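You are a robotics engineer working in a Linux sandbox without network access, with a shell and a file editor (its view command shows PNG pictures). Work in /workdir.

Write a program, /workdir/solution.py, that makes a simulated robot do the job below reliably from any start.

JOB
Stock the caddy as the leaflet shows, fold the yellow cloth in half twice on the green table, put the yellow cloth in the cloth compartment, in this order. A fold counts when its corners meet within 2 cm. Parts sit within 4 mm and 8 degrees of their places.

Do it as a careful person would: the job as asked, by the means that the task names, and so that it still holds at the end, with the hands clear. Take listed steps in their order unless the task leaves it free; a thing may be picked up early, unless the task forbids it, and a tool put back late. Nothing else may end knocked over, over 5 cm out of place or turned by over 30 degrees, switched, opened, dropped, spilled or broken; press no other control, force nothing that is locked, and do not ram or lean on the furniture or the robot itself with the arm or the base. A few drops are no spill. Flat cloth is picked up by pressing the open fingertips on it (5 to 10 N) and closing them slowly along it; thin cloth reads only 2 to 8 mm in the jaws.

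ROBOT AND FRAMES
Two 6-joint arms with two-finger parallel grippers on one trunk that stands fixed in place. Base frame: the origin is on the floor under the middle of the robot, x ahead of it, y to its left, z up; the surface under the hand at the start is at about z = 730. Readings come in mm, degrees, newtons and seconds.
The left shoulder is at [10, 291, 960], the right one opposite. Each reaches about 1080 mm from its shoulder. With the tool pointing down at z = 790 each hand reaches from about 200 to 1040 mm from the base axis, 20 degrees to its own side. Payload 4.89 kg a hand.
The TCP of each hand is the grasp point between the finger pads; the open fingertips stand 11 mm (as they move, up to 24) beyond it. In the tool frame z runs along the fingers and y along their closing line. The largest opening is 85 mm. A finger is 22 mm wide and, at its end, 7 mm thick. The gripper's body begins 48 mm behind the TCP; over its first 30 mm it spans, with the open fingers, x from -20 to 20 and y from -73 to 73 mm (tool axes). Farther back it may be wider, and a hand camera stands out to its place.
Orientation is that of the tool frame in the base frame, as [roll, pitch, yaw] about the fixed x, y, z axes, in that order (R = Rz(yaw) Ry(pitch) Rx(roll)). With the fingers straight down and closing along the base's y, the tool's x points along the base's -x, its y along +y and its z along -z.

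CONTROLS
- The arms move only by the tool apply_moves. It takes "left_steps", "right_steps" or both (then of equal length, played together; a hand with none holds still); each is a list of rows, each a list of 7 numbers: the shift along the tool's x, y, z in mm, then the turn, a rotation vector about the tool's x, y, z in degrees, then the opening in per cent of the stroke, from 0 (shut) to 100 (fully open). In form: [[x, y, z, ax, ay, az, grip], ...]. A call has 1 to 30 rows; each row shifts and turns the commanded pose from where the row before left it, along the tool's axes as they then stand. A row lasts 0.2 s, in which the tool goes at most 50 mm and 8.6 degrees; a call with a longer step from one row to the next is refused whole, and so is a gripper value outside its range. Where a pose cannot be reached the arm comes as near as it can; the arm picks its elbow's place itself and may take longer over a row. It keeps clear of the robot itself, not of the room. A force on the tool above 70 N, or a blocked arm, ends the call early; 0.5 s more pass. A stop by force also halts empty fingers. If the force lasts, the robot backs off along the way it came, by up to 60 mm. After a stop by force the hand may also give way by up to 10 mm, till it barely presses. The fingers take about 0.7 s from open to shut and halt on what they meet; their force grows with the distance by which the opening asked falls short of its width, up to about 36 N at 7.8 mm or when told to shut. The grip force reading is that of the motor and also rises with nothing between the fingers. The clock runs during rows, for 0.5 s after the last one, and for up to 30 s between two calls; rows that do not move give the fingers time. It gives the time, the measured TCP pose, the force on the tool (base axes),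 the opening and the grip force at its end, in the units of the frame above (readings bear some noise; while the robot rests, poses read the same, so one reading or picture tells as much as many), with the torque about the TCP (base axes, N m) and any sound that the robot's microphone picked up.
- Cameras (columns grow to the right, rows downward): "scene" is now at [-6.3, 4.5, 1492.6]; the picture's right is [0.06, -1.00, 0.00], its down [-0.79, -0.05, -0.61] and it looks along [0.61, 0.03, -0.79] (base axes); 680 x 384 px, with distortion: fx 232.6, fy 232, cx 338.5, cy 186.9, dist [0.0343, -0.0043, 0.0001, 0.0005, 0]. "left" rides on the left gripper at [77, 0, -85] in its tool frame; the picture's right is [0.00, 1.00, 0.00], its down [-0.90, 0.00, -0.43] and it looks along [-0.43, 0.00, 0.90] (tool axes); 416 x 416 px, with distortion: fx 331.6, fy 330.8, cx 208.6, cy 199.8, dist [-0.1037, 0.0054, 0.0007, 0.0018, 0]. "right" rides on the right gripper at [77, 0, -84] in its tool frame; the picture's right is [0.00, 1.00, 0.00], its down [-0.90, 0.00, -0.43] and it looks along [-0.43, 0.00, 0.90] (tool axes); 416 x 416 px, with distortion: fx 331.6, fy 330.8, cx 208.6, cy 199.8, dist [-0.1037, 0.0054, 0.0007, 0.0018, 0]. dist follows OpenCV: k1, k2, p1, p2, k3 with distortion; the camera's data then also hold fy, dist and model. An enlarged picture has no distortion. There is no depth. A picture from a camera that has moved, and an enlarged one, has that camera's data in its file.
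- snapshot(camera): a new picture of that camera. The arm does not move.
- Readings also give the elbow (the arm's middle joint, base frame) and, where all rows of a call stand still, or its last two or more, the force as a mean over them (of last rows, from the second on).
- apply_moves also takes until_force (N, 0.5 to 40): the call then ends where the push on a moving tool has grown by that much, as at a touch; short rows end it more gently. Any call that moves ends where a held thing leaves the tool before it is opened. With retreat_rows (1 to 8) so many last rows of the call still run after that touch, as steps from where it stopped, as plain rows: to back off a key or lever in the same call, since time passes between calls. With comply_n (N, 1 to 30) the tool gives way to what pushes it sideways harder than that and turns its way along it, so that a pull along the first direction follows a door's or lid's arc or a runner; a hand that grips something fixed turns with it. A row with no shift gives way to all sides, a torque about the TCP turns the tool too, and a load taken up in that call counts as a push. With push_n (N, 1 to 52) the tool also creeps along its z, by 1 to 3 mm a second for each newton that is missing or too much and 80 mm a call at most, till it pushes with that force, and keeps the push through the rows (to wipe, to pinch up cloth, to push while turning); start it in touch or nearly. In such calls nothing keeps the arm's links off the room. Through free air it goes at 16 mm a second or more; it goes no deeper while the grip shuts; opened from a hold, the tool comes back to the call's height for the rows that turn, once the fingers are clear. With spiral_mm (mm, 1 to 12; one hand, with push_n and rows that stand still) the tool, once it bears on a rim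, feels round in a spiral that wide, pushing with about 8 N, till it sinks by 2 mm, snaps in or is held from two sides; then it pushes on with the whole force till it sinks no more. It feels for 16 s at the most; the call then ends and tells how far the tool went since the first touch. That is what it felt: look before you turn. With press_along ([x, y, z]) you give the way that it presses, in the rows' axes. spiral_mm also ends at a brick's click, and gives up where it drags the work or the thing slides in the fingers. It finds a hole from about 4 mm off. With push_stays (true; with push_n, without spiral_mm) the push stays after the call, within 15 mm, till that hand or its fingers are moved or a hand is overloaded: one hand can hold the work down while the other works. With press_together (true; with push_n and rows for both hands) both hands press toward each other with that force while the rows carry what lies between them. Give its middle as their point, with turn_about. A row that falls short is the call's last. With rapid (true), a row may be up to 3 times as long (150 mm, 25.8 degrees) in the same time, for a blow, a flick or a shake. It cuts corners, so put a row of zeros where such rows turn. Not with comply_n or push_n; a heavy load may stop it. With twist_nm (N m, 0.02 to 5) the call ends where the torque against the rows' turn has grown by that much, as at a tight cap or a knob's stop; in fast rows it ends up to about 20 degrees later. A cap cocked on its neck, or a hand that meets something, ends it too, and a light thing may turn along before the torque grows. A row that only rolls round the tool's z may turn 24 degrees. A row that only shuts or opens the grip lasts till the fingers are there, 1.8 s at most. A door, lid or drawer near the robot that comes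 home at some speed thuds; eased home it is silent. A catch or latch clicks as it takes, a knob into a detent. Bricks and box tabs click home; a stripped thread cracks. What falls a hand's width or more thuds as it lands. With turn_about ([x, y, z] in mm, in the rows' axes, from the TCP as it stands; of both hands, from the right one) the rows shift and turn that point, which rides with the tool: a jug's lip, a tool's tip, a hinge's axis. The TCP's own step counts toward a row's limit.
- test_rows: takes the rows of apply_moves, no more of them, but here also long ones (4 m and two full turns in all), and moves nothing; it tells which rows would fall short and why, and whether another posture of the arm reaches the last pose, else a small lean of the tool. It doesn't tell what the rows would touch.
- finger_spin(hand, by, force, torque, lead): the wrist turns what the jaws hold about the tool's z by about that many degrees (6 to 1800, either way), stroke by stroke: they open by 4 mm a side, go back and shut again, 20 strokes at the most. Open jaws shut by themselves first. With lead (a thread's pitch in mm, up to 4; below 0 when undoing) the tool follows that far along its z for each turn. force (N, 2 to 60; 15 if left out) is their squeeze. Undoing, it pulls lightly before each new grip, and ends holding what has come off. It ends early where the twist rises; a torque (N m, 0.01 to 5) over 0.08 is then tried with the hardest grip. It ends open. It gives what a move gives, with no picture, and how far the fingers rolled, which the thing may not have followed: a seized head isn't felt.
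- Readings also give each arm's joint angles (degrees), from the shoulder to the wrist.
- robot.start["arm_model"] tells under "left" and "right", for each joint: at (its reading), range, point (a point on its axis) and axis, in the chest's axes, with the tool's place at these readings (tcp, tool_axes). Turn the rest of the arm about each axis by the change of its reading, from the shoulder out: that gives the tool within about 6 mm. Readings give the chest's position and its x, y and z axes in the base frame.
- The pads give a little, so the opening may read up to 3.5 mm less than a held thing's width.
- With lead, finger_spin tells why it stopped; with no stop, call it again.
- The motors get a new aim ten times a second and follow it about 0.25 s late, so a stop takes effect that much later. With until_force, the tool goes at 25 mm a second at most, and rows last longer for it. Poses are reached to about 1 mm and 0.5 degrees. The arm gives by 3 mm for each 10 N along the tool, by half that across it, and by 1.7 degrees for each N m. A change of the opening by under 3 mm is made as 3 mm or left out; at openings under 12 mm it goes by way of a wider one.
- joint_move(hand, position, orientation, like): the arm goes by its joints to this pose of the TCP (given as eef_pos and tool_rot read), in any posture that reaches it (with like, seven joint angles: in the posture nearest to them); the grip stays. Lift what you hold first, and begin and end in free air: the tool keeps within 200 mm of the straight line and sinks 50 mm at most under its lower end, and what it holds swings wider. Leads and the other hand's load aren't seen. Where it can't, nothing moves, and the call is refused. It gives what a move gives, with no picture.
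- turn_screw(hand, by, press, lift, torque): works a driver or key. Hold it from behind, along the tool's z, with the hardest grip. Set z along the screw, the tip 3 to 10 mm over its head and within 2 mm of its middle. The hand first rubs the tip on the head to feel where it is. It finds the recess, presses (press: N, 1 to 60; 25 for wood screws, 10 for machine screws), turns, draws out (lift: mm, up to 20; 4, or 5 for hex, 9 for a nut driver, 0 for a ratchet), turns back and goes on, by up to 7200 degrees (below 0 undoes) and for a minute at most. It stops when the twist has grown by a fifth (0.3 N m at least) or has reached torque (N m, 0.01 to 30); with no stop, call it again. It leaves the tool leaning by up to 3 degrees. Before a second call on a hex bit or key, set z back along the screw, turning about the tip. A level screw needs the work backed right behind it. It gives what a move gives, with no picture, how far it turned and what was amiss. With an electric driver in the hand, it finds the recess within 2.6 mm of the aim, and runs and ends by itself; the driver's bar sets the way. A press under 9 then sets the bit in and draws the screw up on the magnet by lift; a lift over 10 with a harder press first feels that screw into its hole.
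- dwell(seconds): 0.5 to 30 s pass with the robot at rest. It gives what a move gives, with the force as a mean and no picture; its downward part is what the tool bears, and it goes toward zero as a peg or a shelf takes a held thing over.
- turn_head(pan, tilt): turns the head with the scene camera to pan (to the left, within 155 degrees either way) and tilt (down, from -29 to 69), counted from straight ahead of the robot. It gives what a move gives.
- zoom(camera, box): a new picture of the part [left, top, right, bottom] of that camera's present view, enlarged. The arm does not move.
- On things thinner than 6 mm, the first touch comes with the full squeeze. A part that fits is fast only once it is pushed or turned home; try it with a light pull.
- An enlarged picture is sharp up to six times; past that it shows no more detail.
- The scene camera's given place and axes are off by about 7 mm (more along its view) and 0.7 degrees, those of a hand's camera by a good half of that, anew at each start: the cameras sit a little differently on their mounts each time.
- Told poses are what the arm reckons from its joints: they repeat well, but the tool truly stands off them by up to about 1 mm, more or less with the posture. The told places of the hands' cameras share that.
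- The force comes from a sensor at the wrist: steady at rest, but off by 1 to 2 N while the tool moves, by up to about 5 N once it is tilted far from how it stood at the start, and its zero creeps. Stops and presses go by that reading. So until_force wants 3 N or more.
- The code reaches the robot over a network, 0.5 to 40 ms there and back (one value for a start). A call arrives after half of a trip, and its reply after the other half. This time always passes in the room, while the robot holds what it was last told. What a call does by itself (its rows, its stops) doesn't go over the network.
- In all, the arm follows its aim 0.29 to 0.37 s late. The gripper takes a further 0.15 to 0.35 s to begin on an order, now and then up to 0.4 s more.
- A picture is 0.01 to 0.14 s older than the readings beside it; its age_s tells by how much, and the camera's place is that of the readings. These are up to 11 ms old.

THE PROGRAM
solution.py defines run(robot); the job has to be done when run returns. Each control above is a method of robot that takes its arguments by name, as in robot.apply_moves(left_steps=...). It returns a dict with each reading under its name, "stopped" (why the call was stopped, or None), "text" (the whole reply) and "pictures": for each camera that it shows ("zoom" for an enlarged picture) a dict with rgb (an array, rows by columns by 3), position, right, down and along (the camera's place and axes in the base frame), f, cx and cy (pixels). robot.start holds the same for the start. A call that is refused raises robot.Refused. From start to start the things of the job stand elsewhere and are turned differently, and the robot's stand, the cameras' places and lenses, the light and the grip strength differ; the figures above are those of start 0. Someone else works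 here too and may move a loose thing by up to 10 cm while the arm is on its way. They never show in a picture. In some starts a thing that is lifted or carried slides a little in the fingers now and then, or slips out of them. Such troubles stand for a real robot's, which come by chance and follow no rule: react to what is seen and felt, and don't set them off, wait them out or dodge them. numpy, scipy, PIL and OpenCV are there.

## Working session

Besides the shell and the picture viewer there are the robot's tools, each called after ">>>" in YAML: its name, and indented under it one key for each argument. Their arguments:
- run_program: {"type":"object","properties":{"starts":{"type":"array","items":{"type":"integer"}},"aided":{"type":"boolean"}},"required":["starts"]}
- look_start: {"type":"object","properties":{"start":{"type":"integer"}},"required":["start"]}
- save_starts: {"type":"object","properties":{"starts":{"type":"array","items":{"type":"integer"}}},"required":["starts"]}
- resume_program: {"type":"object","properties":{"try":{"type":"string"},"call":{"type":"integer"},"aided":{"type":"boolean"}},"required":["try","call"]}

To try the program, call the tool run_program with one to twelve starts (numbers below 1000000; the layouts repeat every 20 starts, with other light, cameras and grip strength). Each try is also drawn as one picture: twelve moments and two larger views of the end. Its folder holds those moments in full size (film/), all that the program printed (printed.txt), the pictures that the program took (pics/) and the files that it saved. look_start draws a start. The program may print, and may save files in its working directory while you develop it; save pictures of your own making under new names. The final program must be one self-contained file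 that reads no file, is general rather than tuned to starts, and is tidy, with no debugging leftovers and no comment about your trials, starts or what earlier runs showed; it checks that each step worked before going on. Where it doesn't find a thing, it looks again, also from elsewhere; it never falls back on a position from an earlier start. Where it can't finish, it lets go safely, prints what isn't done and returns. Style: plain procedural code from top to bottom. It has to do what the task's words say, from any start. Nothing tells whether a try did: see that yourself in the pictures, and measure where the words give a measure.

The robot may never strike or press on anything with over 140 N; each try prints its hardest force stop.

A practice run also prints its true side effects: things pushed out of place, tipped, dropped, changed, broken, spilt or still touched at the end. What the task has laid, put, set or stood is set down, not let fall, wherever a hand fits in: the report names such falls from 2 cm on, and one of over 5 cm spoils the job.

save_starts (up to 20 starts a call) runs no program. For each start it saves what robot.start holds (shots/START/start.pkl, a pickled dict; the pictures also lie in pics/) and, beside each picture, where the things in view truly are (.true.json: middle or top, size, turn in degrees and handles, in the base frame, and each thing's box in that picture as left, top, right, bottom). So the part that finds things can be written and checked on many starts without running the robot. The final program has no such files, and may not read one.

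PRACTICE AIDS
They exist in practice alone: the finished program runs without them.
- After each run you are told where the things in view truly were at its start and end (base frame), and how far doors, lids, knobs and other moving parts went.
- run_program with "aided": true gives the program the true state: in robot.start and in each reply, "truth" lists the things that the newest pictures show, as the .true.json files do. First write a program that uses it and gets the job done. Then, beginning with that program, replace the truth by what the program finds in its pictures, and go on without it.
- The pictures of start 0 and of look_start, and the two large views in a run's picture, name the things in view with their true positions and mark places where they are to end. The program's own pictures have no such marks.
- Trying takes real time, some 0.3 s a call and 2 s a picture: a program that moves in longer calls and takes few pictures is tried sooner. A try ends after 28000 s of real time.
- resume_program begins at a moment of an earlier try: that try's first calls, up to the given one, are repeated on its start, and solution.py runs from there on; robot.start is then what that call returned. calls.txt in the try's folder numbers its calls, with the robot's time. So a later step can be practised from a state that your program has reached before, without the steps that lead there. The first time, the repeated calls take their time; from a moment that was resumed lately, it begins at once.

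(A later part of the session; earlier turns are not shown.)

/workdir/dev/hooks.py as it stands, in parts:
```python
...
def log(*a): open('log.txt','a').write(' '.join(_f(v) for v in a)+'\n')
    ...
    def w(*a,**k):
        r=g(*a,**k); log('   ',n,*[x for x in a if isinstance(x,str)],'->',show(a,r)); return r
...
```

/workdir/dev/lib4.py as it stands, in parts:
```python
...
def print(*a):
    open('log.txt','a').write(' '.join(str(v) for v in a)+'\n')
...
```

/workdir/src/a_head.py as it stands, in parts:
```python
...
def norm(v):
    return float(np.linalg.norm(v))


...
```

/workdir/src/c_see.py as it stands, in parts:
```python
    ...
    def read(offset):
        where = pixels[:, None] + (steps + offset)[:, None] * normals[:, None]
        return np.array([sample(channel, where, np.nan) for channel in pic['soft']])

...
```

>>> run_program:
  starts: [0,1,2,3,6,7,11,13,14,16,17,19]
  aided: true

```text
start 0: the program ran to its end; ended at 479 s after 183 calls; force stops 0; side effects: none; picture: runs/030_start0/film.png
truly, at the start (base frame, mm): contact spray can middle [747.0, -401.0, 778.0], turned 171.0 degrees; screen cleaner middle [442.0, -277.0, 775.0], turned 162.0 degrees; dusting brush middle [653.0, -380.0, 768.0], turned -91.0 degrees; solder dispenser middle [745.0, -260.0, 761.0], turned 87.0 degrees; heat paste middle [655.0, -486.0, 749.0], turned -60.0 degrees; orange tape roll middle [615.0, -293.0, 739.0], turned 176.0 degrees; fuse pack middle [599.0, -402.0, 745.0], turned 14.0 degrees; yellow cloth middle [707.0, 153.0, 746.0], its own corners [[601.0, 190.0, 735.0], [647.0, 145.0, 733.0], [738.0, 56.0, 731.0], [735.0, 212.0, 755.0]], 32% lying open; green table top [748.0, 28.0, 730.0], turned -90.0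 degrees; cloth compartment top [669.0, -140.0, 736.0], turned -90.0 degrees; grey caddy middle [603.0, -140.0, 744.0], turned -90.0 degrees; folded blue t-shirt middle [638.0, -752.0, 759.0], turned -89.0 degrees
truly, at the end (base frame, mm): contact spray can middle [747.0, -401.0, 778.0], turned 171.0 degrees; screen cleaner middle [442.0, -277.0, 775.0], turned 162.0 degrees; dusting brush middle [653.0, -380.0, 768.0], turned -91.0 degrees; solder dispenser middle [745.0, -260.0, 761.0], turned 87.0 degrees; heat paste middle [655.0, -486.0, 749.0], turned -60.0 degrees; orange tape roll middle [615.0, -293.0, 739.0], turned 176.0 degrees; fuse pack middle [599.0, -402.0, 745.0], turned 14.0 degrees; yellow cloth middle [680.0, -160.0, 744.0], its own corners [[767.0, -203.0, 752.0], [701.0, -87.0, 736.0], [754.0, -107.0, 737.0], [746.0, -149.0, 754.0]], 26% lying open; green table top [748.0, 28.0, 730.0], turned -90.0 degrees; cloth compartment top [669.0, -140.0, 736.0], turned -90.0 degrees; folded blue t-shirt middle [638.0, -752.0, 759.0], turned -89.0 degrees; grey caddy middle [603.0, -140.0, 744.0], turned -90.0 degrees; folded blue t-shirt middle [634.0, -762.0, 739.0], turned -91.0 degrees; leaflet middle [944.0, -100.0, 863.0], turned -90.0 degrees

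start 1: the program ran to its end; ended at 508 s after 185 calls; force stops 0; side effects: none; picture: runs/030_start1/film.png
truly, at the start (base frame, mm): contact spray can middle [537.0, -349.0, 778.0], turned 21.0 degrees; screen cleaner middle [703.0, -366.0, 775.0], turned -22.0 degrees; dusting brush middle [649.0, -239.0, 768.0], turned 165.0 degrees; solder dispenser middle [774.0, -432.0, 761.0], turned 26.0 degrees; heat paste middle [706.0, -239.0, 749.0], turned 78.0 degrees; orange tape roll middle [632.0, -403.0, 739.0], turned -75.0 degrees; fuse pack middle [786.0, -234.0, 745.0], turned -59.0 degrees; yellow cloth middle [697.0, 168.0, 752.0], its own corners [[603.0, 175.0, 740.0], [665.0, 158.0, 730.0], [784.0, 118.0, 731.0], [667.0, 207.0, 732.0]], 20% lying open; green table top [798.0, 77.0, 730.0], turned -90.0 degrees; cloth compartment top [719.0, -90.0, 736.0], turned -90.0 degrees; grey caddy middle [653.0, -90.0, 744.0], turned -90.0 degrees
truly, at the end (base frame, mm): contact spray can middle [537.0, -349.0, 778.0], turned 21.0 degrees; screen cleaner middle [703.0, -366.0, 775.0], turned -22.0 degrees; dusting brush middle [649.0, -239.0, 768.0], turned 165.0 degrees; solder dispenser middle [774.0, -432.0, 761.0], turned 26.0 degrees; heat paste middle [706.0, -239.0, 749.0], turned 78.0 degrees; orange tape roll middle [632.0, -403.0, 739.0], turned -75.0 degrees; fuse pack middle [786.0, -234.0, 745.0], turned -59.0 degrees; yellow cloth middle [742.0, 270.0, 739.0], its own corners [[797.0, 85.0, 736.0], [753.0, 327.0, 731.0], [622.0, 364.0, 731.0], [735.0, 302.0, 735.0]], 29% lying open; green table top [798.0, 77.0, 730.0], turned -90.0 degrees; cloth compartment top [719.0, -90.0, 736.0], turned -90.0 degrees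; grey caddy middle [653.0, -90.0, 744.0], turned -90.0 degrees; leaflet middle [1015.0, -113.0, 863.0], turned -84.0 degrees

start 2: the program ran to its end; ended at 502 s after 191 calls; force stops 0; side effects: none; picture: runs/030_start2/film.png
truly, at the start (base frame, mm): contact spray can middle [638.0, -415.0, 778.0], turned 61.0 degrees; screen cleaner middle [759.0, -301.0, 775.0], turned -152.0 degrees; dusting brush middle [483.0, -220.0, 768.0], turned 94.0 degrees; solder dispenser middle [503.0, -321.0, 761.0], turned 51.0 degrees; heat paste middle [651.0, -254.0, 749.0], turned -109.0 degrees; orange tape roll middle [572.0, -276.0, 739.0], turned -106.0 degrees; fuse pack middle [518.0, -370.0, 745.0], turned 99.0 degrees; yellow cloth middle [614.0, 165.0, 753.0], its own corners [[528.0, 190.0, 737.0], [576.0, 127.0, 731.0], [685.0, 92.0, 731.0], [590.0, 226.0, 731.0]], 20% lying open; green table top [748.0, 77.0, 730.0], turned -90.0 degrees; cloth compartment top [669.0, -90.0, 736.0], turned -90.0 degrees; grey caddy middle [603.0, -90.0, 744.0], turned -90.0 degrees
truly, at the end (base frame, mm): contact spray can middle [638.0, -415.0, 778.0], turned 61.0 degrees; screen cleaner middle [759.0, -301.0, 775.0], turned -152.0 degrees; dusting brush middle [483.0, -220.0, 768.0], turned 94.0 degrees; solder dispenser middle [503.0, -321.0, 761.0], turned 51.0 degrees; heat paste middle [651.0, -254.0, 749.0], turned -109.0 degrees; orange tape roll middle [572.0, -276.0, 739.0], turned -106.0 degrees; fuse pack middle [518.0, -370.0, 745.0], turned 99.0 degrees; yellow cloth middle [620.0, 216.0, 734.0], its own corners [[717.0, 86.0, 731.0], [745.0, 332.0, 747.0], [499.0, 343.0, 745.0], [507.0, 86.0, 731.0]], 85% lying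 open; green table top [748.0, 77.0, 730.0], turned -90.0 degrees; cloth compartment top [669.0, -90.0, 736.0], turned -90.0 degrees; grey caddy middle [603.0, -90.0, 744.0], turned -90.0 degrees; leaflet middle [940.0, -4.0, 863.0], turned -83.0 degrees

start 3: the program ran to its end; ended at 504 s after 189 calls; force stops 0; side effects: none; picture: runs/030_start3/film.png
truly, at the start (base frame, mm): contact spray can middle [926.0, -363.0, 778.0], turned 41.0 degrees; screen cleaner middle [646.0, -278.0, 775.0], turned -167.0 degrees; dusting brush middle [552.0, -340.0, 768.0], turned 93.0 degrees; solder dispenser middle [641.0, -413.0, 761.0], turned 41.0 degrees; heat paste middle [857.0, -160.0, 749.0], turned 9.0 degrees; orange tape roll middle [805.0, -426.0, 739.0], turned 127.0 degrees; fuse pack middle [724.0, -302.0, 745.0], turned -2.0 degrees; yellow cloth middle [696.0, 179.0, 746.0], its own corners [[607.0, 249.0, 735.0], [641.0, 184.0, 731.0], [723.0, 81.0, 731.0], [770.0, 237.0, 736.0]], 29% lying open; green table top [798.0, 77.0, 730.0], turned -90.0 degrees; cloth compartment top [719.0, -90.0, 736.0], turned -90.0 degrees; grey caddy middle [653.0, -90.0, 744.0], turned -90.0 degrees
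truly, at the end (base frame, mm): contact spray can middle [926.0, -363.0, 778.0], turned 41.0 degrees; screen cleaner middle [646.0, -278.0, 775.0], turned -167.0 degrees; dusting brush middle [552.0, -340.0, 768.0], turned 93.0 degrees; solder dispenser middle [641.0, -413.0, 761.0], turned 41.0 degrees; heat paste middle [857.0, -160.0, 749.0], turned 9.0 degrees; orange tape roll middle [805.0, -426.0, 739.0], turned 127.0 degrees; fuse pack middle [724.0, -302.0, 745.0], turned -2.0 degrees; yellow cloth middle [602.0, 200.0, 735.0], its own corners [[516.0, 330.0, 750.0], [532.0, 87.0, 731.0], [707.0, 67.0, 734.0], [722.0, 324.0, 739.0]], 74% lying open; green table top [798.0, 77.0, 730.0], turned -90.0 degrees; cloth compartment top [719.0, -90.0, 736.0], turned -90.0 degrees; grey caddy middle [653.0, -90.0, 744.0], turned -90.0 degrees; green drive module middle [553.0, 720.0, 741.0], turned -90.0 degrees; blue drive module middle [598.0, 720.0, 741.0], turned -90.0 degrees

start 6: the program ran to its end; ended at 512 s after 200 calls; force stops 0; side effects: none; picture: runs/030_start6/film.png
truly, at the start (base frame, mm): contact spray can middle [602.0, -442.0, 778.0], turned -20.0 degrees; screen cleaner middle [524.0, -222.0, 775.0], turned -118.0 degrees; dusting brush middle [591.0, -220.0, 768.0], turned -63.0 degrees; solder dispenser middle [532.0, -313.0, 761.0], turned -17.0 degrees; heat paste middle [618.0, -330.0, 749.0], turned -134.0 degrees; orange tape roll middle [777.0, -283.0, 739.0], turned 138.0 degrees; fuse pack middle [461.0, -322.0, 745.0], turned -6.0 degrees; yellow cloth middle [654.0, 283.0, 749.0], its own corners [[555.0, 275.0, 735.0], [609.0, 260.0, 731.0], [727.0, 216.0, 731.0], [654.0, 322.0, 750.0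]], 27% lying open; green table top [748.0, 77.0, 730.0], turned -90.0 degrees; cloth compartment top [669.0, -90.0, 736.0], turned -90.0 degrees; grey caddy middle [603.0, -90.0, 744.0], turned -90.0 degrees; leaflet middle [956.0, -208.0, 863.0], turned -82.0 degrees
truly, at the end (base frame, mm): contact spray can middle [602.0, -442.0, 778.0], turned -20.0 degrees; screen cleaner middle [524.0, -222.0, 775.0], turned -118.0 degrees; dusting brush middle [591.0, -220.0, 768.0], turned -63.0 degrees; solder dispenser middle [532.0, -313.0, 761.0], turned -17.0 degrees; heat paste middle [618.0, -330.0, 749.0], turned -134.0 degrees; orange tape roll middle [777.0, -283.0, 739.0], turned 138.0 degrees; fuse pack middle [461.0, -322.0, 745.0], turned -6.0 degrees; yellow cloth middle [548.0, 220.0, 735.0], its own corners [[441.0, 81.0, 740.0], [658.0, 121.0, 731.0], [665.0, 359.0, 731.0], [442.0, 348.0, 731.0]], 81% lying open; green table top [748.0, 77.0, 730.0], turned -90.0 degrees; cloth compartment top [669.0, -90.0, 736.0], turned -90.0 degrees; grey caddy middle [603.0, -90.0, 744.0], turned -90.0 degrees; red drive module middle [458.0, 720.0, 741.0], turned -90.0 degrees; green drive module middle [503.0, 720.0, 741.0], turned -90.0 degrees; blue drive module middle [548.0, 720.0, 741.0], turned -90.0 degrees

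start 7: the program ran to its end; ended at 506 s after 192 calls; force stops 0; side effects: none; picture: runs/030_start7/film.png
truly, at the start (base frame, mm): contact spray can middle [567.0, -401.0, 778.0], turned -62.0 degrees; screen cleaner middle [529.0, -324.0, 775.0], turned 109.0 degrees; dusting brush middle [681.0, -279.0, 768.0], turned 154.0 degrees; solder dispenser middle [510.0, -444.0, 761.0], turned 134.0 degrees; heat paste middle [743.0, -307.0, 749.0], turned 160.0 degrees; orange tape roll middle [792.0, -434.0, 739.0], turned -178.0 degrees; fuse pack middle [460.0, -281.0, 745.0], turned -52.0 degrees; yellow cloth middle [634.0, 149.0, 748.0], its own corners [[541.0, 184.0, 736.0], [581.0, 135.0, 731.0], [693.0, 65.0, 731.0], [655.0, 209.0, 741.0]], 24% lying open; green table top [748.0, 27.0, 730.0], turned -90.0 degrees; cloth compartment top [669.0, -140.0, 736.0], turned -90.0 degrees; grey caddy middle [603.0, -140.0, 744.0], turned -90.0 degrees
truly, at the end (base frame, mm): contact spray can middle [567.0, -401.0, 778.0], turned -62.0 degrees; screen cleaner middle [529.0, -324.0, 775.0], turned 109.0 degrees; dusting brush middle [681.0, -279.0, 768.0], turned 154.0 degrees; solder dispenser middle [510.0, -444.0, 761.0], turned 134.0 degrees; heat paste middle [743.0, -307.0, 749.0], turned 160.0 degrees; orange tape roll middle [792.0, -434.0, 739.0], turned -178.0 degrees; fuse pack middle [460.0, -281.0, 745.0], turned -52.0 degrees; yellow cloth middle [627.0, 154.0, 733.0], its own corners [[509.0, 16.0, 735.0], [742.0, 47.0, 731.0], [742.0, 295.0, 732.0], [507.0, 285.0, 731.0]], 89% lying open; green table top [748.0, 27.0, 730.0], turned -90.0 degrees; cloth compartment top [669.0, -140.0, 736.0], turned -90.0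 degrees; grey caddy middle [603.0, -140.0, 744.0], turned -90.0 degrees; leaflet middle [966.0, -95.0, 863.0], turned -92.0 degrees

start 11: the program ran to its end; ended at 524 s after 205 calls; force stops 0; side effects: none; picture: runs/030_start11/film.png
truly, at the start (base frame, mm): contact spray can middle [720.0, -187.0, 778.0], turned 178.0 degrees; screen cleaner middle [635.0, -388.0, 775.0], turned -154.0 degrees; dusting brush middle [791.0, -225.0, 768.0], turned 110.0 degrees; solder dispenser middle [547.0, -234.0, 761.0], turned 74.0 degrees; heat paste middle [492.0, -269.0, 749.0], turned -49.0 degrees; orange tape roll middle [490.0, -379.0, 739.0], turned 105.0 degrees; fuse pack middle [658.0, -212.0, 745.0], turned -158.0 degrees; yellow cloth middle [625.0, 322.0, 746.0], its own corners [[528.0, 359.0, 733.0], [579.0, 323.0, 731.0], [692.0, 241.0, 731.0], [642.0, 381.0, 734.0]], 24% lying open; green table top [698.0, 127.0, 730.0], turned -90.0 degrees; cloth compartment top [619.0, -40.0, 736.0], turned -90.0 degrees; grey caddy middle [553.0, -40.0, 744.0], turned -90.0 degrees; leaflet middle [843.0, 78.0, 863.0], turned -91.0 degrees
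truly, at the end (base frame, mm): contact spray can middle [720.0, -187.0, 778.0], turned 178.0 degrees; screen cleaner middle [635.0, -388.0, 775.0], turned -154.0 degrees; dusting brush middle [791.0, -225.0, 768.0], turned 110.0 degrees; solder dispenser middle [547.0, -234.0, 761.0], turned 74.0 degrees; heat paste middle [492.0, -269.0, 749.0], turned -49.0 degrees; orange tape roll middle [490.0, -379.0, 739.0], turned 105.0 degrees; fuse pack middle [658.0, -212.0, 745.0], turned -158.0 degrees; yellow cloth middle [570.0, 244.0, 735.0], its own corners [[660.0, 384.0, 732.0], [454.0, 359.0, 740.0], [452.0, 103.0, 733.0], [650.0, 142.0, 733.0]], 77% lying open; green table top [698.0, 127.0, 730.0], turned -90.0 degrees; cloth compartment top [619.0, -40.0, 736.0], turned -90.0 degrees; leaflet middle [843.0, 78.0, 863.0], turned -91.0 degrees; grey caddy middle [553.0, -40.0, 744.0], turned -90.0 degrees

start 13: the program ran to its end; ended at 511 s after 199 calls; force stops 0; side effects: none; picture: runs/030_start13/film.png
truly, at the start (base frame, mm): contact spray can middle [788.0, -204.0, 778.0], turned -46.0 degrees; screen cleaner middle [734.0, -298.0, 775.0], turned 81.0 degrees; dusting brush middle [797.0, -120.0, 768.0], turned -13.0 degrees; solder dispenser middle [937.0, -167.0, 761.0], turned -3.0 degrees; heat paste middle [873.0, -221.0, 749.0], turned -175.0 degrees; orange tape roll middle [875.0, -129.0, 739.0], turned 7.0 degrees; fuse pack middle [593.0, -260.0, 745.0], turned -180.0 degrees; yellow cloth middle [821.0, 394.0, 751.0], its own corners [[732.0, 382.0, 735.0], [785.0, 374.0, 730.0], [914.0, 369.0, 731.0], [783.0, 452.0, 731.0]], 20% lying open; green table top [898.0, 177.0, 730.0], turned -90.0 degrees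; cloth compartment top [819.0, 10.0, 736.0], turned -90.0 degrees; grey caddy middle [753.0, 10.0, 744.0], turned -90.0 degrees; folded blue t-shirt middle [788.0, -602.0, 759.0], turned -89.0 degrees; folded blue t-shirt middle [784.0, -612.0, 739.0], turned -91.0 degrees
truly, at the end (base frame, mm): contact spray can middle [788.0, -204.0, 778.0], turned -46.0 degrees; screen cleaner middle [734.0, -298.0, 775.0], turned 81.0 degrees; dusting brush middle [797.0, -120.0, 768.0], turned -13.0 degrees; solder dispenser middle [937.0, -167.0, 761.0], turned -3.0 degrees; heat paste middle [873.0, -221.0, 749.0], turned -175.0 degrees; orange tape roll middle [875.0, -129.0, 739.0], turned 7.0 degrees; fuse pack middle [593.0, -260.0, 745.0], turned -180.0 degrees; yellow cloth middle [842.0, -4.0, 746.0], its own corners [[882.0, 81.0, 737.0], [872.0, 70.0, 748.0], [905.0, -12.0, 756.0], [899.0, 19.0, 746.0]], 24% lying open; green table top [898.0, 177.0, 730.0], turned -90.0 degrees; cloth compartment top [819.0, 10.0, 736.0], turned -90.0 degrees; grey caddy middle [753.0, 10.0, 744.0], turned -90.0 degrees; folded blue t-shirt middle [788.0, -602.0, 759.0], turned -89.0 degrees; folded blue t-shirt middle [784.0, -612.0, 739.0], turned -91.0 degrees; leaflet middle [1053.0, 85.0, 863.0], turned -89.0 degrees

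start 14: the program ran to its end; ended at 511 s after 195 calls; force stops 0; side effects: none; picture: runs/030_start14/film.png
truly, at the start (base frame, mm): contact spray can middle [820.0, -458.0, 778.0], turned -87.0 degrees; screen cleaner middle [657.0, -422.0, 775.0], turned 7.0 degrees; dusting brush middle [855.0, -322.0, 768.0], turned 8.0 degrees; solder dispenser middle [691.0, -499.0, 761.0], turned -20.0 degrees; heat paste middle [681.0, -319.0, 749.0], turned 16.0 degrees; orange tape roll middle [768.0, -355.0, 739.0], turned 68.0 degrees; fuse pack middle [579.0, -372.0, 745.0], turned 124.0 degrees; yellow cloth middle [734.0, 133.0, 745.0], its own corners [[631.0, 187.0, 744.0], [672.0, 129.0, 731.0], [805.0, 60.0, 731.0], [846.0, 217.0, 731.0]], 34% lying open; green table top [798.0, -22.0, 730.0], turned -90.0 degrees; cloth compartment top [719.0, -190.0, 736.0], turned -90.0 degrees; grey caddy middle [653.0, -190.0, 744.0], turned -90.0 degrees
truly, at the end (base frame, mm): contact spray can middle [820.0, -458.0, 778.0], turned -87.0 degrees; screen cleaner middle [657.0, -422.0, 775.0], turned 7.0 degrees; dusting brush middle [855.0, -322.0, 768.0], turned 8.0 degrees; solder dispenser middle [691.0, -499.0, 761.0], turned -20.0 degrees; heat paste middle [681.0, -319.0, 749.0], turned 16.0 degrees; orange tape roll middle [768.0, -355.0, 739.0], turned 68.0 degrees; fuse pack middle [579.0, -372.0, 745.0], turned 124.0 degrees; yellow cloth middle [674.0, 100.0, 736.0], its own corners [[806.0, 209.0, 743.0], [554.0, 192.0, 731.0], [557.0, 58.0, 731.0], [804.0, 10.0, 731.0]], 64% lying open; green table top [798.0, -22.0, 730.0], turned -90.0 degrees; cloth compartment top [719.0, -190.0, 736.0], turned -90.0 degrees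; grey caddy middle [653.0, -190.0, 744.0], turned -90.0 degrees; leaflet middle [991.0, -298.0, 863.0], turned -91.0 degrees

start 16: the program ran to its end; ended at 519 s after 183 calls; force stops 0; side effects: none; picture: runs/030_start16/film.png
truly, at the start (base frame, mm): contact spray can middle [569.0, -203.0, 778.0], turned -150.0 degrees; screen cleaner middle [559.0, -261.0, 775.0], turned -2.0 degrees; dusting brush middle [873.0, -204.0, 768.0], turned 80.0 degrees; solder dispenser middle [504.0, -191.0, 761.0], turned 170.0 degrees; heat paste middle [803.0, -336.0, 749.0], turned -118.0 degrees; orange tape roll middle [643.0, -309.0, 739.0], turned 94.0 degrees; fuse pack middle [788.0, -257.0, 745.0], turned 124.0 degrees; yellow cloth middle [742.0, 244.0, 747.0], its own corners [[661.0, 299.0, 731.0], [683.0, 232.0, 731.0], [812.0, 161.0, 731.0], [759.0, 279.0, 742.0]], 24% lying open; green table top [798.0, 127.0, 730.0], turned -90.0 degrees; cloth compartment top [719.0, -40.0, 736.0], turned -90.0 degrees; grey caddy middle [653.0, -40.0, 744.0], turned -90.0 degrees
truly, at the end (base frame, mm): contact spray can middle [569.0, -203.0, 778.0], turned -150.0 degrees; screen cleaner middle [559.0, -261.0, 775.0], turned -2.0 degrees; dusting brush middle [873.0, -204.0, 768.0], turned 80.0 degrees; solder dispenser middle [504.0, -191.0, 761.0], turned 170.0 degrees; heat paste middle [803.0, -336.0, 749.0], turned -118.0 degrees; orange tape roll middle [643.0, -309.0, 739.0], turned 94.0 degrees; fuse pack middle [788.0, -257.0, 745.0], turned 124.0 degrees; yellow cloth middle [613.0, 257.0, 734.0], its own corners [[490.0, 392.0, 731.0], [730.0, 370.0, 731.0], [732.0, 121.0, 742.0], [511.0, 126.0, 738.0]], 83%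 lying open; green table top [798.0, 127.0, 730.0], turned -90.0 degrees; cloth compartment top [719.0, -40.0, 736.0], turned -90.0 degrees; grey caddy middle [653.0, -40.0, 744.0], turned -90.0 degrees; green drive module middle [553.0, 770.0, 741.0], turned -90.0 degrees; blue drive module middle [598.0, 770.0, 741.0], turned -90.0 degrees

start 17: the program ran to its end; ended at 514 s after 194 calls; force stops 0; side effects: none; picture: runs/030_start17/film.png
truly, at the start (base frame, mm): contact spray can middle [803.0, -142.0, 778.0], turned 37.0 degrees; screen cleaner middle [788.0, -304.0, 775.0], turned 10.0 degrees; dusting brush middle [809.0, -204.0, 768.0], turned 106.0 degrees; solder dispenser middle [971.0, -89.0, 761.0], turned -59.0 degrees; heat paste middle [929.0, -225.0, 749.0], turned -16.0 degrees; orange tape roll middle [712.0, -179.0, 739.0], turned -96.0 degrees; fuse pack middle [627.0, -226.0, 745.0], turned 150.0 degrees; yellow cloth middle [784.0, 297.0, 750.0], its own corners [[689.0, 281.0, 739.0], [750.0, 279.0, 731.0], [889.0, 261.0, 731.0], [728.0, 325.0, 731.0]], 21% lying open; green table top [898.0, 177.0, 730.0], turned -90.0 degrees; cloth compartment top [819.0, 10.0, 736.0], turned -90.0 degrees; grey caddy middle [753.0, 10.0, 744.0], turned -90.0 degrees
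truly, at the end (base frame, mm): contact spray can middle [803.0, -142.0, 778.0], turned 37.0 degrees; screen cleaner middle [788.0, -304.0, 775.0], turned 10.0 degrees; dusting brush middle [809.0, -204.0, 768.0], turned 106.0 degrees; solder dispenser middle [971.0, -89.0, 761.0], turned -59.0 degrees; heat paste middle [929.0, -225.0, 749.0], turned -16.0 degrees; orange tape roll middle [712.0, -179.0, 739.0], turned -96.0 degrees; fuse pack middle [627.0, -226.0, 745.0], turned 150.0 degrees; yellow cloth middle [698.0, 314.0, 733.0], its own corners [[820.0, 182.0, 744.0], [806.0, 450.0, 731.0], [606.0, 449.0, 731.0], [597.0, 182.0, 739.0]], 78% lying open; green table top [898.0, 177.0, 730.0], turned -90.0 degrees; cloth compartment top [819.0, 10.0, 736.0], turned -90.0 degrees; grey caddy middle [753.0, 10.0, 744.0], turned -90.0 degrees

start 19: the program ran to its end; ended at 520 s after 199 calls; force stops 0; side effects: none; picture: runs/030_start19/film.png
truly, at the start (base frame, mm): contact spray can middle [553.0, -350.0, 778.0], turned 18.0 degrees; screen cleaner middle [631.0, -348.0, 775.0], turned 35.0 degrees; dusting brush middle [630.0, -273.0, 768.0], turned -142.0 degrees; solder dispenser middle [859.0, -335.0, 761.0], turned -119.0 degrees; heat paste middle [716.0, -287.0, 749.0], turned 70.0 degrees; orange tape roll middle [660.0, -470.0, 739.0], turned -155.0 degrees; fuse pack middle [796.0, -377.0, 745.0], turned 118.0 degrees; yellow cloth middle [725.0, 131.0, 748.0], its own corners [[627.0, 170.0, 738.0], [650.0, 109.0, 731.0], [761.0, 36.0, 731.0], [758.0, 181.0, 759.0]], 26% lying open; green table top [848.0, 27.0, 730.0], turned -90.0 degrees; cloth compartment top [769.0, -140.0, 736.0], turned -90.0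 degrees; grey caddy middle [703.0, -140.0, 744.0], turned -90.0 degrees
truly, at the end (base frame, mm): contact spray can middle [553.0, -350.0, 778.0], turned 18.0 degrees; screen cleaner middle [631.0, -348.0, 775.0], turned 35.0 degrees; dusting brush middle [630.0, -273.0, 768.0], turned -142.0 degrees; solder dispenser middle [859.0, -335.0, 761.0], turned -119.0 degrees; heat paste middle [716.0, -287.0, 749.0], turned 70.0 degrees; orange tape roll middle [660.0, -470.0, 739.0], turned -155.0 degrees; fuse pack middle [796.0, -377.0, 745.0], turned 118.0 degrees; yellow cloth middle [716.0, 214.0, 737.0], its own corners [[767.0, 387.0, 731.0], [675.0, 236.0, 731.0], [701.0, 16.0, 734.0], [717.0, 236.0, 735.0]], 42% lying open; green table top [848.0, 27.0, 730.0], turned -90.0 degrees; cloth compartment top [769.0, -140.0, 736.0], turned -90.0 degrees; grey caddy middle [703.0, -140.0, 744.0], turned -90.0 degrees; leaflet middle [1038.0, -229.0, 863.0], turned -79.0 degrees
```

```bash
cd /workdir; for s in 0 1 2 3 6 7; do echo "== $s"; grep -E '^(LOOK|NOTE|FLAT|FOLD|STOW)' runs/030_start$s/log.txt | sed -e 's/sides //; s/open //' | cut -c1-150 | awk '/^NOTE edge/{printf "%s%s%s ",$3,substr($4,2,1),substr($5,1,1); next} /^LOOK/{print $2,int($5),$6,int(substr($7,2)),int($8),int($9),int($10),"m",int(substr($12,2)),int($13),int($14),int($15); next} {print}'; done
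```

```text
== 0
NOTE variant 9 wipe 1 pace 18
1 46 0.32 55 165 202 199 m 0 9 14 13
2 71 0.51 5 358 69 317 m -3 -2 -24 -44
1tt 3 97 0.67 249 269 159 227 m 14 -17 3 15
-1rt 4 130 0.71 218 236 224 232 m -35 15 6 0
1rr 5 166 0.88 272 222 262 266 m 2 8 5 3
-1rr 6 202 0.81 223 254 232 275 m 0 5 6 3
1rr 7 237 0.87 226 263 258 278 m 2 5 -3 15
-1rr 8 286 0.77 248 272 174 283 m 2 16 5 -1
1rt 9 317 0.90 242 244 275 287 m 12 4 9 15
-1rr 10 353 0.93 255 267 255 275 m 0 6 6 6
FLAT 353.2 (267 252 248 255 378 343) [539.1 41.7] [535.1 313.1]
11 384 0.51 271 141 295 130 m -1 -2 17 3
FOLD1 384.6 (47 257 32 262 292 229)
12 416 0.28 144 142 153 141 m 3 12 16 4
FOLD2 416.7 (79 41 25 42 39 44) ((24 -30 -2) (-22 33 -2) (8 6 -2) (-10 -8 7))
13 443 0.27 138 142 158 145 m 4 18 9 11
FOLD3 plow 443.4 (113 51 31 49 76 67) ((20 -55 -2) (-34 44 -2) (10 20 -2) (4 -9 8))
14 479 0.26 146 145 134 143 m 7 21 6 13
STOW top 479.1 (134 57 46 58 98 79) ((25 -66 7) (-41 50 -9) (12 30 -8) (4 -12 9)) [72.6 4.2 8.8]
== 1
NOTE variant 0 wipe 0 pace 18
1 46 0.21 115 131 133 112 m 14 -2 7 -7
2 69 0.46 3 359 9 363 m -6 -5 -6 -1
-1rt 3 99 0.68 190 246 232 236 m -33 26 0 12
-1rt 4 128 0.75 245 269 220 213 m -9 4 13 -4
1rr 5 160 0.75 217 269 223 236 m -6 0 10 2
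-1rr 6 193 0.75 215 273 203 266 m 12 1 9 -3
1rr 7 224 0.76 205 271 221 267 m 13 0 8 7
-1rr 8 256 0.81 226 273 223 268 m 14 2 7 4
1rr 9 289 0.76 204 272 214 269 m 7 0 7 5
-1rr 10 319 0.79 218 273 219 268 m 7 3 7 3
1rr 11 352 0.77 213 269 213 269 m 4 1 5 3
-1rr 12 383 0.80 224 275 217 267 m 7 5 5 3
1rr 13 420 0.77 206 264 216 277 m 4 -1 1 6
-1rr 14 456 0.77 201 272 224 272 m 0 2 6 9
15 483 0.35 52 295 193 367 m -11 13 1 33
1tt NOTE dev cap
== 2
NOTE variant 11 wipe 1 pace 40
1 46 0.19 105 158 135 90 m 2 -3 4 3
2 71 0.40 10 358 184 273 m -3 -6 41 1
-1tr 3 101 0.38 3 367 134 295 m -6 -7 30 -13
4 130 0.39 0 367 21 359 m -10 -10 -1 -9
1tt 5 159 0.65 227 233 185 233 m 6 -34 0 11
-1rt 6 192 0.79 227 250 252 242 m -15 27 6 -3
1rr 7 224 0.79 222 278 277 203 m -31 38 4 12
-1rr 8 262 0.85 200 267 283 276 m 0 0 20 11
1rr 9 298 0.94 248 264 280 272 m 4 -2 20 7
-1rr 10 334 0.87 209 273 274 269 m -6 3 18 4
1rr 11 367 0.93 242 263 278 274 m 2 0 11 9
-1rr 12 404 0.82 216 271 235 267 m -1 2 13 0
1rr 13 437 0.90 242 268 254 272 m 4 -4 8 9
-1rr 14 471 0.84 222 277 249 262 m 14 1 16 3
1rr NOTE dev cap
== 3
NOTE variant 10 wipe 0 pace 40
1 47 0.28 87 121 190 203 m 0 8 6 10
2 71 0.47 205 349 6 275 m 16 -31 -3 -4
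-1tt 3 98 0.57 216 204 277 154 m -39 23 10 11
-1rr 4 132 0.57 147 247 177 286 m 1 -12 0 11
1rt 5 161 0.78 226 237 208 293 m 19 -26 3 6
-1rr 6 194 0.83 227 265 236 268 m 8 -2 4 0
1rr 7 227 0.79 215 271 221 268 m 7 2 4 -1
-1rr 8 259 0.82 231 269 227 271 m 12 2 4 2
1rr 9 292 0.79 213 268 222 271 m 8 2 4 1
-1rr 10 324 0.79 224 267 210 273 m 9 3 3 0
1rr 11 356 0.79 211 269 226 271 m 8 0 5 2
-1rr 12 388 0.78 226 266 206 274 m 10 3 4 1
13 422 0.51 31 265 155 384 m -5 -8 -34 44
-1tr 14 449 0.55 181 221 170 255 m 1 -2 20 19
1tr 15 476 0.68 199 212 243 252 m 17 4 -1 3
-1rr NOTE dev cap
== 6
NOTE variant 3 wipe 1 pace 40
1 44 0.26 163 158 154 74 m 8 13 13 -11
2 66 0.47 203 344 0 273 m 17 -32 -1 -1
3 93 0.50 10 352 68 314 m -2 -2 -24 -38
1tt 4 120 0.70 261 267 145 268 m 8 -14 -9 3
-1tr 5 148 0.90 254 270 249 264 m 8 -3 3 -5
1rr 6 182 0.84 226 271 234 266 m 2 -1 0 0
FLAT 182.7 (267 206 245 264 347 346) [639.0 81.1] [632.5 350.2]
7 212 0.49 267 135 278 134 m -1 0 2 1
FOLD1 212.3 (259 33 268 15 282 246)
8 243 0.24 124 139 145 133 m 2 6 4 4
FOLD2 243.5 (32 25 15 27 26 21) ((15 -8 -8) (-12 -8 9) (3 10 5) (-7 6 -5))
9 266 0.23 114 132 144 137 m 5 -1 3 7
FOLD3 plow 266.7 (36 30 34 43 15 31) ((20 -4 -5) (-12 -14 7) (11 4 4) (-20 14 -5))
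10 292 0.37 4 312 201 264 m -8 -11 40 13
-1tt 11 316 0.43 106 249 149 255 m -13 -1 7 0
1rr 12 349 0.48 87 269 182 248 m -2 3 8 39
-1tt 13 376 0.84 247 254 264 243 m -18 18 10 1
1rr 14 411 0.92 266 263 254 268 m 1 13 2 0
-1rr 15 447 0.84 260 271 213 266 m 3 17 6 -7
1rr 16 482 0.93 276 270 243 269 m 3 19 5 0
-1rr NOTE dev cap
== 7
NOTE variant 1 wipe 1 pace 18
1 45 0.23 27 165 178 193 m 0 0 2 19
2 68 0.43 17 393 192 285 m -8 -1 50 -3
-1tr 3 101 0.52 182 252 110 300 m -8 -12 4 0
1rr 4 131 0.87 219 272 260 271 m 3 -5 0 4
FLAT 131.0 (264 269 210 265 383 327) [632.7 18.3] [633.4 287.0]
5 157 0.49 268 131 283 134 m 0 -1 3 3
FOLD1 157.1 (15 271 12 275 286 260)
6 189 0.26 133 144 148 130 m 4 3 13 0
FOLD2 189.4 (9 19 14 14 26 6) ((-8 9 -1) (-4 1 -1) (12 -7 -1) (0 -2 3))
7 215 0.22 124 170 108 126 m 6 14 15 0
FOLD3 top 215.6 (28 21 15 36 47 9) ((-16 22 -1) (-2 -2 0) (16 -12 -1) (2 -9 2))
8 241 0.57 86 326 259 238 m -12 15 21 28
-1tt 9 268 0.72 221 222 246 234 m -3 14 8 -7
1rr 10 304 0.82 258 272 200 264 m 4 11 -6 9
-1rr 11 338 0.83 267 272 198 270 m 0 13 5 -4
1rr 12 370 0.95 258 271 264 271 m 0 11 3 7
-1rr 13 401 0.84 238 273 227 264 m -1 12 3 -3
1rr 14 438 0.86 241 272 231 271 m 5 8 3 1
-1rr 15 475 0.86 224 275 250 268 m -6 11 4 -1
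1rr NOTE dev cap
```

```bash
cd /workdir; for s in 11 13 14 16 17 19; do echo "== $s"; grep -E '^(LOOK|NOTE|FLAT|FOLD|STOW)' runs/030_start$s/log.txt | sed -e 's/sides //; s/open //' | cut -c1-150 | awk '/^NOTE edge/{printf "%s%s%s ",$3,substr($4,2,1),substr($5,1,1); next} /^LOOK/{printf "%s %s | ", $2,$6; next} {print}'; done; cat pick.py; python3 pick.py 030 300 6 1:6,7,8,9,10,11 3:6,7,8,9,10,11 2:8,9,10,11,12,13
```

```text
== 11
NOTE variant 2 wipe 0 pace 40
1 0.22 | 2 0.43 | -1rt 3 0.64 | 1rr 4 0.79 | -1rr 5 0.78 | 1rr 6 0.80 | FLAT 187.4 (224 270 218 267 354 342) [581.9 119.6] [572.0 389.0]
7 0.48 | FOLD1 215.7 (29 275 6 269 267 276)
8 0.26 | FOLD2 249.0 (18 22 30 22 15 10) ((2 10 0) (0 -8 2) (-13 10 0) (10 -10 0))
9 0.21 | FOLD3 flap 285.9 (23 41 38 31 62 21) ((0 28 -2) (6 7 5) (7 -34 -1) (-12 -1 -2))
10 0.24 | 11 0.38 | -1tt 12 0.56 | 1tr 13 0.35 | 14 0.50 | -1tt 15 0.74 | 1rr 16 0.74 | -1rr 17 0.75 | 1rr NOTE dev cap
== 13
NOTE variant 3 wipe 1 pace 40
1 0.20 | 2 0.33 | 3 0.39 | 1tt 4 0.57 | -1rt 5 0.91 | 1rr 6 0.86 | FLAT 191.9 (254 262 233 265 358 359) [750.4 187.7] [766.9 452.8]
7 0.49 | FOLD1 222.5 (16 273 29 271 261 283)
8 0.27 | FOLD2 254.6 (10 27 43 16 27 21) ((4 -1 0) (-5 -6 0) (-13 20 0) (14 -14 0))
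9 0.26 | FOLD3 plow 280.0 (8 31 40 17 30 10) ((8 3 0) (4 -4 0) (-20 15 0) (7 -14 0))
10 0.39 | -1tt 11 0.43 | 12 0.35 | 1rt 13 0.54 | -1tr 14 0.79 | FLAT 417.2 (251 235 248 214 352 319) [652.1 149.9] [685.8 411.8]
15 0.52 | FOLD1 447.7 (252 71 260 56 288 237)
16 0.28 | FOLD2 478.4 (25 83 14 71 83 73) ((4 40 -2) (-20 36 2) (5 -44 -2) (10 -32 2))
17 0.23 | STOW top 510.7 (18 89 33 65 98 58) ((-8 42 -10) (-18 30 1) (16 -52 9) (10 -20 -1)) [70.8 29.7 10.8]
== 14
NOTE variant 8 wipe 0 pace 18
1 0.33 | 2 0.41 | -1tt 3 0.38 | 4 0.37 | 1tt 5 0.32 | 6 0.43 | -1tt 7 0.65 | 1tt 8 0.78 | -1rr 9 0.74 | 1rr 10 0.74 | -1rr 11 0.76 | 1rr 12 0.77 | -1rr 13 0.76 | 1rr 14 0.77 | 15 0.44 | -1tt 16 0.55 | 1tt NOTE dev cap
== 16
NOTE variant 7 wipe 1 pace 40
1 0.24 | 2 0.36 | -1tt 3 0.50 | 1rr 4 0.75 | -1rr 5 0.82 | 1rr 6 0.87 | FLAT 215.5 (243 268 211 268 374 325) [721.9 110.5] [675.0 376.7]
7 0.49 | FOLD1 254.4 (24 263 13 272 284 251)
8 0.25 | FOLD2 285.1 (10 27 14 14 27 14) ((-9 5 -3) (-6 7 6) (14 -9 -2) (1 -4 0))
9 0.20 | FOLD3 top 316.5 (20 12 13 21 9 9) ((9 -7 -5) (-2 8 3) (3 -3 1) (-9 2 1))
10 0.37 | -1rr 11 0.42 | 12 0.38 | -1tt 13 0.37 | 14 0.39 | 1tt 15 0.74 | -1rr NOTE dev cap
== 17
NOTE variant 8 wipe 0 pace 18
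1 0.20 | 2 0.47 | -1tt 3 0.48 | 1rt 4 0.72 | -1rr 5 0.75 | 1rr 6 0.78 | -1rr 7 0.78 | 1rr 8 0.78 | -1rr 9 0.80 | 1rr 10 0.77 | 11 0.52 | -1tt 12 0.44 | 1rt 13 0.71 | -1rr 14 0.80 | 1rr 15 0.73 | -1rr NOTE dev cap
== 19
NOTE variant 7 wipe 1 pace 40
1 0.27 | 2 0.42 | -1tt 3 0.60 | 1rt 4 0.84 | -1rr 5 0.85 | 1rr 6 0.92 | FLAT 201.8 (266 251 270 251 371 363) [739.5 21.7] [721.0 293.1]
7 0.49 | FOLD1 232.0 (272 7 265 13 277 259)
8 0.26 | FOLD2 266.2 (31 41 13 11 19 29) ((5 6 6) (-25 0 0) (15 -3 -6) (4 -3 0))
9 0.23 | FOLD3 top 292.2 (54 29 20 14 28 43) ((-11 20 2) (14 -28 0) (8 0 -2) (-11 7 -2))
10 0.35 | 1tt 11 0.32 | 12 0.31 | 1tt 13 0.41 | 14 0.34 | -1tt 15 0.28 | 16 0.32 | -1rt 17 0.42 | NOTE dev cap
import sys,glob,cv2,numpy as np
run=sys.argv[1]; H=int(sys.argv[2]); C=int(sys.argv[3]); ims=[]
for a in sys.argv[4:]:
    s,ks=a.split(':')
    for k in ks.split(','):
        f=glob.glob(f'runs/{run}_start{s}/top{int(k):02d}*.png')[0]; im=cv2.imread(f)[40:420,40:420]; im=cv2.resize(im,(H,H),interpolation=cv2.INTER_AREA); cv2.putText(im,s+' '+k,(2,14),0,.55,(255,255,255),2); ims.append(im)
rows=[np.hstack(ims[i:i+C]) for i in range(0,len(ims),C)]; W=max(r.shape[1] for r in rows)
cv2.imwrite('pics/m.png',np.vstack([np.pad(r,((0,0),(0,W-r.shape[1]),(0,0))) for r in rows]))
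```

View /workdir/pics/m.png

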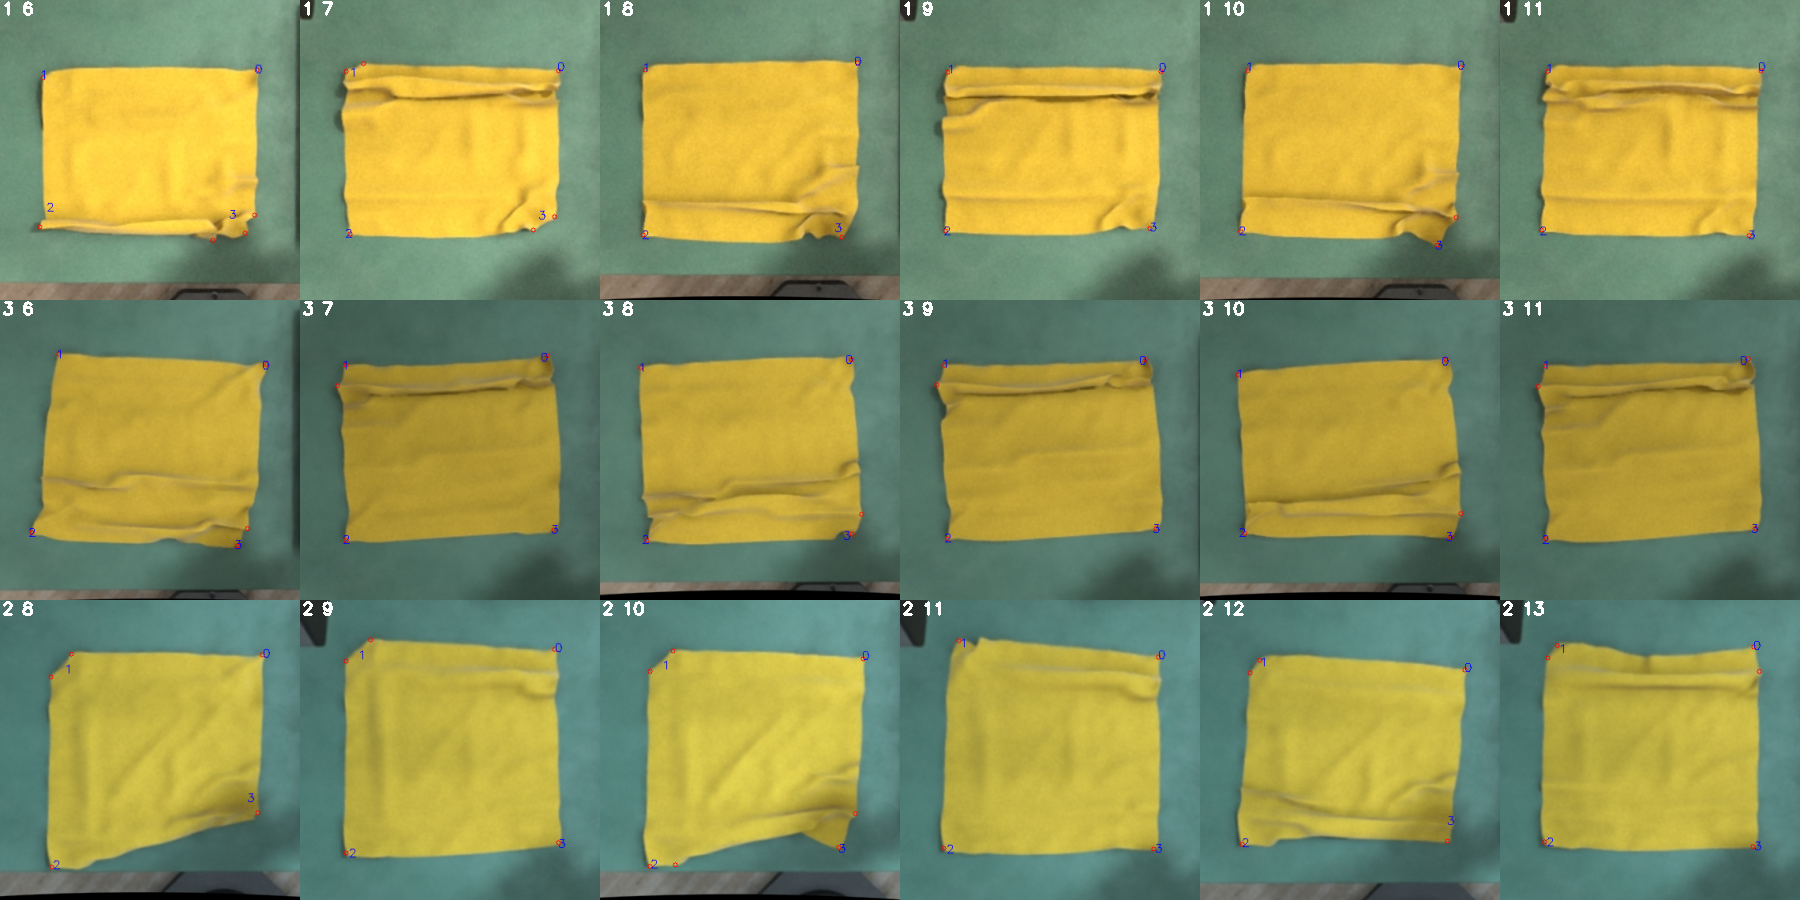

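```bash
cd /workdir; cat > dev/tr.py <<'E'
import sys,re,numpy as np
def way(a): return np.array([np.cos(np.radians(a)),np.sin(np.radians(a))])
run=sys.argv[1]; tag=sys.argv[2]
for s in sys.argv[3:]:
    L=open(f'runs/{run}_start{s}/log.txt').read().split('\n'); print('==',s)
    ends=[i for i,l in enumerate(L) if l.startswith(tag)][:1]
    for e in ends:
        b=max(i for i in range(e) if L[i].startswith(('FLAT','FOLD')))
        ax=None
        for l in L[b:e]:
            if not l.startswith('TRACE'): continue
            V=[np.array(list(map(float,x.split()))) for x in re.findall(r'\[([^\]]*)\]',l)]; w=l.split()
            a=V[0]-V[1]; u=a[:2]/np.linalg.norm(a[:2]); f=np.array([u[1],-u[0]]); m=(V[0]+V[1])/2
            print(w[1],w[3][:6].ljust(6),'span %3d z %3d |'%(np.linalg.norm(a[:2]),m[2]-730),*['(%4d %4d %3d)'%((c-m)[:2]@f,(c-m)[:2]@u,c[2]-730) for c in V[2:]],w[-2],w[-1])
E
python3 dev/tr.py 030 FOLD1 7 11 13 16 19 6 0; python3 pick.py 030 300 6 7:4,5,6 11:6,7,8 13:6,7,8 16:6,7,8 19:6,7,8 6:6,7,8
```

```text
== 7
63 pinch  span 236 z  17 | ( 130  136   1) (-133  126   1) (-131 -142   3) (  77 -123   1) 43.9 44.4
66 slide_ span 236 z   7 | ( 118  139   1) (-118  128   1) (-116 -144   3) (  66 -124   1) 2.1 2.1
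67 carry_ span 233 z 139 | (   2  141  17) (   0  125  19) (  -3 -141  19) (   0 -130  24) 2.1 2.1
68 carry_ span 233 z  12 | ( 120  141   1) ( 121  127   1) ( 118 -143   1) ( 120 -132   5) 2.1 2.1
69 fold   span 233 z 132 | ( 157  142   1) ( 157  127   1) ( 154 -143   1) ( 155 -132   5) 16.1 16.1
== 11
78 pinch  span 236 z  17 | (-133 -138   1) (  90 -126   1) (  80  143   1) (-136  128   1) 44.4 44.4
81 slide_ span 237 z   6 | (-106 -144   1) (  90 -128   1) (  64  141   1) (-121  124   1) 2.2 1.9
82 carry_ span 234 z 139 | ( -11 -133   4) (   8 -142  50) (   1  127  17) (   1  130  20) 2.2 1.9
83 carry_ span 236 z  25 | ( 114 -137   1) (  86 -143   1) ( 118  129   1) ( 112  131   1) 2.2 1.9
84 let_go span 235 z  69 | ( 113 -138   1) (  85 -144   1) ( 117  128   2) ( 111  130   2) 42.5 42.2
== 13
84 pinch  span 223 z  18 | (-133  124   1) ( 120  119   1) ( 106 -142   1) (-126 -140  10) 44.6 43.9
88 slide_ span 222 z   7 | (-121  117   1) ( 109  122   1) ( 114 -142   1) ( -95 -146  10) 9.9 2.0
89 carry_ span 218 z 140 | (  -5  120  18) (   8  131  33) (  11 -136   7) (  -2 -138  33) 9.9 2.0
90 carry_ span 218 z  12 | ( 118  122   1) ( 106  133   1) ( 132 -138   1) ( 105 -148   1) 9.9 2.0
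91 fold   span 219 z 131 | ( 153  122   1) ( 142  134   1) ( 168 -137   1) ( 141 -148   1) 15.8 15.8
== 16
87 pinch  span 237 z  17 | ( 109  145   2) (-131  123  15) (-127 -144   1) (  82 -121   1) 44.0 44.3
90 slide_ span 238 z   7 | (  92  150   1) (-116  124  15) (-111 -143   1) (  66 -120   1) 2.4 2.4
91 carry_ span 235 z 139 | (  -1  148  33) ( -13  126  21) (   0 -138  20) (   0 -126  22) 2.4 2.4
92 carry_ span 236 z  11 | ( 105  147   1) ( 116  123   1) ( 117 -138   3) ( 121 -125   2) 2.4 2.4
93 fold   span 235 z 132 | ( 141  145   3) ( 153  124   1) ( 153 -138   3) ( 156 -125   2) 16.5 16.5
== 19
84 pinch  span 240 z  17 | ( 117 -136   3) ( 118  128   1) (-132  137   7) (-133 -132   1) 44.8 44.0
88 slide_ span 239 z   7 | ( 114 -138   4) ( 119  129   1) (-116  138   7) (-117 -132   1) 2.0 2.0
89 carry_ span 235 z 139 | (  19 -140  21) (  -4  130  17) (  -7  139  19) (  14 -129  20) 2.0 2.0
90 carry_ span 237 z  12 | ( 120 -138   5) ( 120  133   1) ( 115  138   1) ( 118 -126   2) 2.0 2.0
91 fold   span 236 z 131 | ( 154 -140   5) ( 155  131   1) ( 151  137   1) ( 152 -127   2) 15.9 15.9
== 6
80 pinch  span 237 z  17 | (-132  144   7) (-134 -122   1) (  70 -136   1) ( 128  102   1) 44.0 44.0
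83 slide_ span 237 z   7 | (-118  147   6) (-118 -125   1) (  62 -134   1) ( 117  110   1) 2.0 2.0
84 carry_ span 232 z 139 | ( -16  142  20) (  11 -121  28) (   8 -136  19) (   9  125  18) 2.0 2.0
85 carry_ span 234 z  12 | ( 120  145   2) (  97 -113   9) ( 120 -136   6) ( 121  131   7) 2.0 2.0
86 fold   span 234 z 131 | ( 156  144   2) ( 133 -113   9) ( 156 -136   6) ( 158  130   6) 16.0 16.0
== 0
142 pinch  span 239 z  17 | (-123 -140   5) ( 141 -114   1) ( 131  137   2) (-114  113  10) 43.9 44.5
145 slide_ span 239 z   6 | (-106 -145   5) ( 128 -111   1) ( 118  140   2) (-105  118  10) 2.3 2.1
146 carry_ span 236 z 140 | (  -2 -146  33) (  -2 -111   4) (  10  144  20) ( -11  111  32) 2.3 2.1
147 carry_ span 235 z  12 | ( 102 -146   1) ( 134 -112   1) ( 121  144   3) ( 108  115   1) 2.3 2.1
148 fold   span 236 z 132 | ( 138 -147   1) ( 170 -113   1) ( 157  144   2) ( 145  114   1) 16.4 16.1
```

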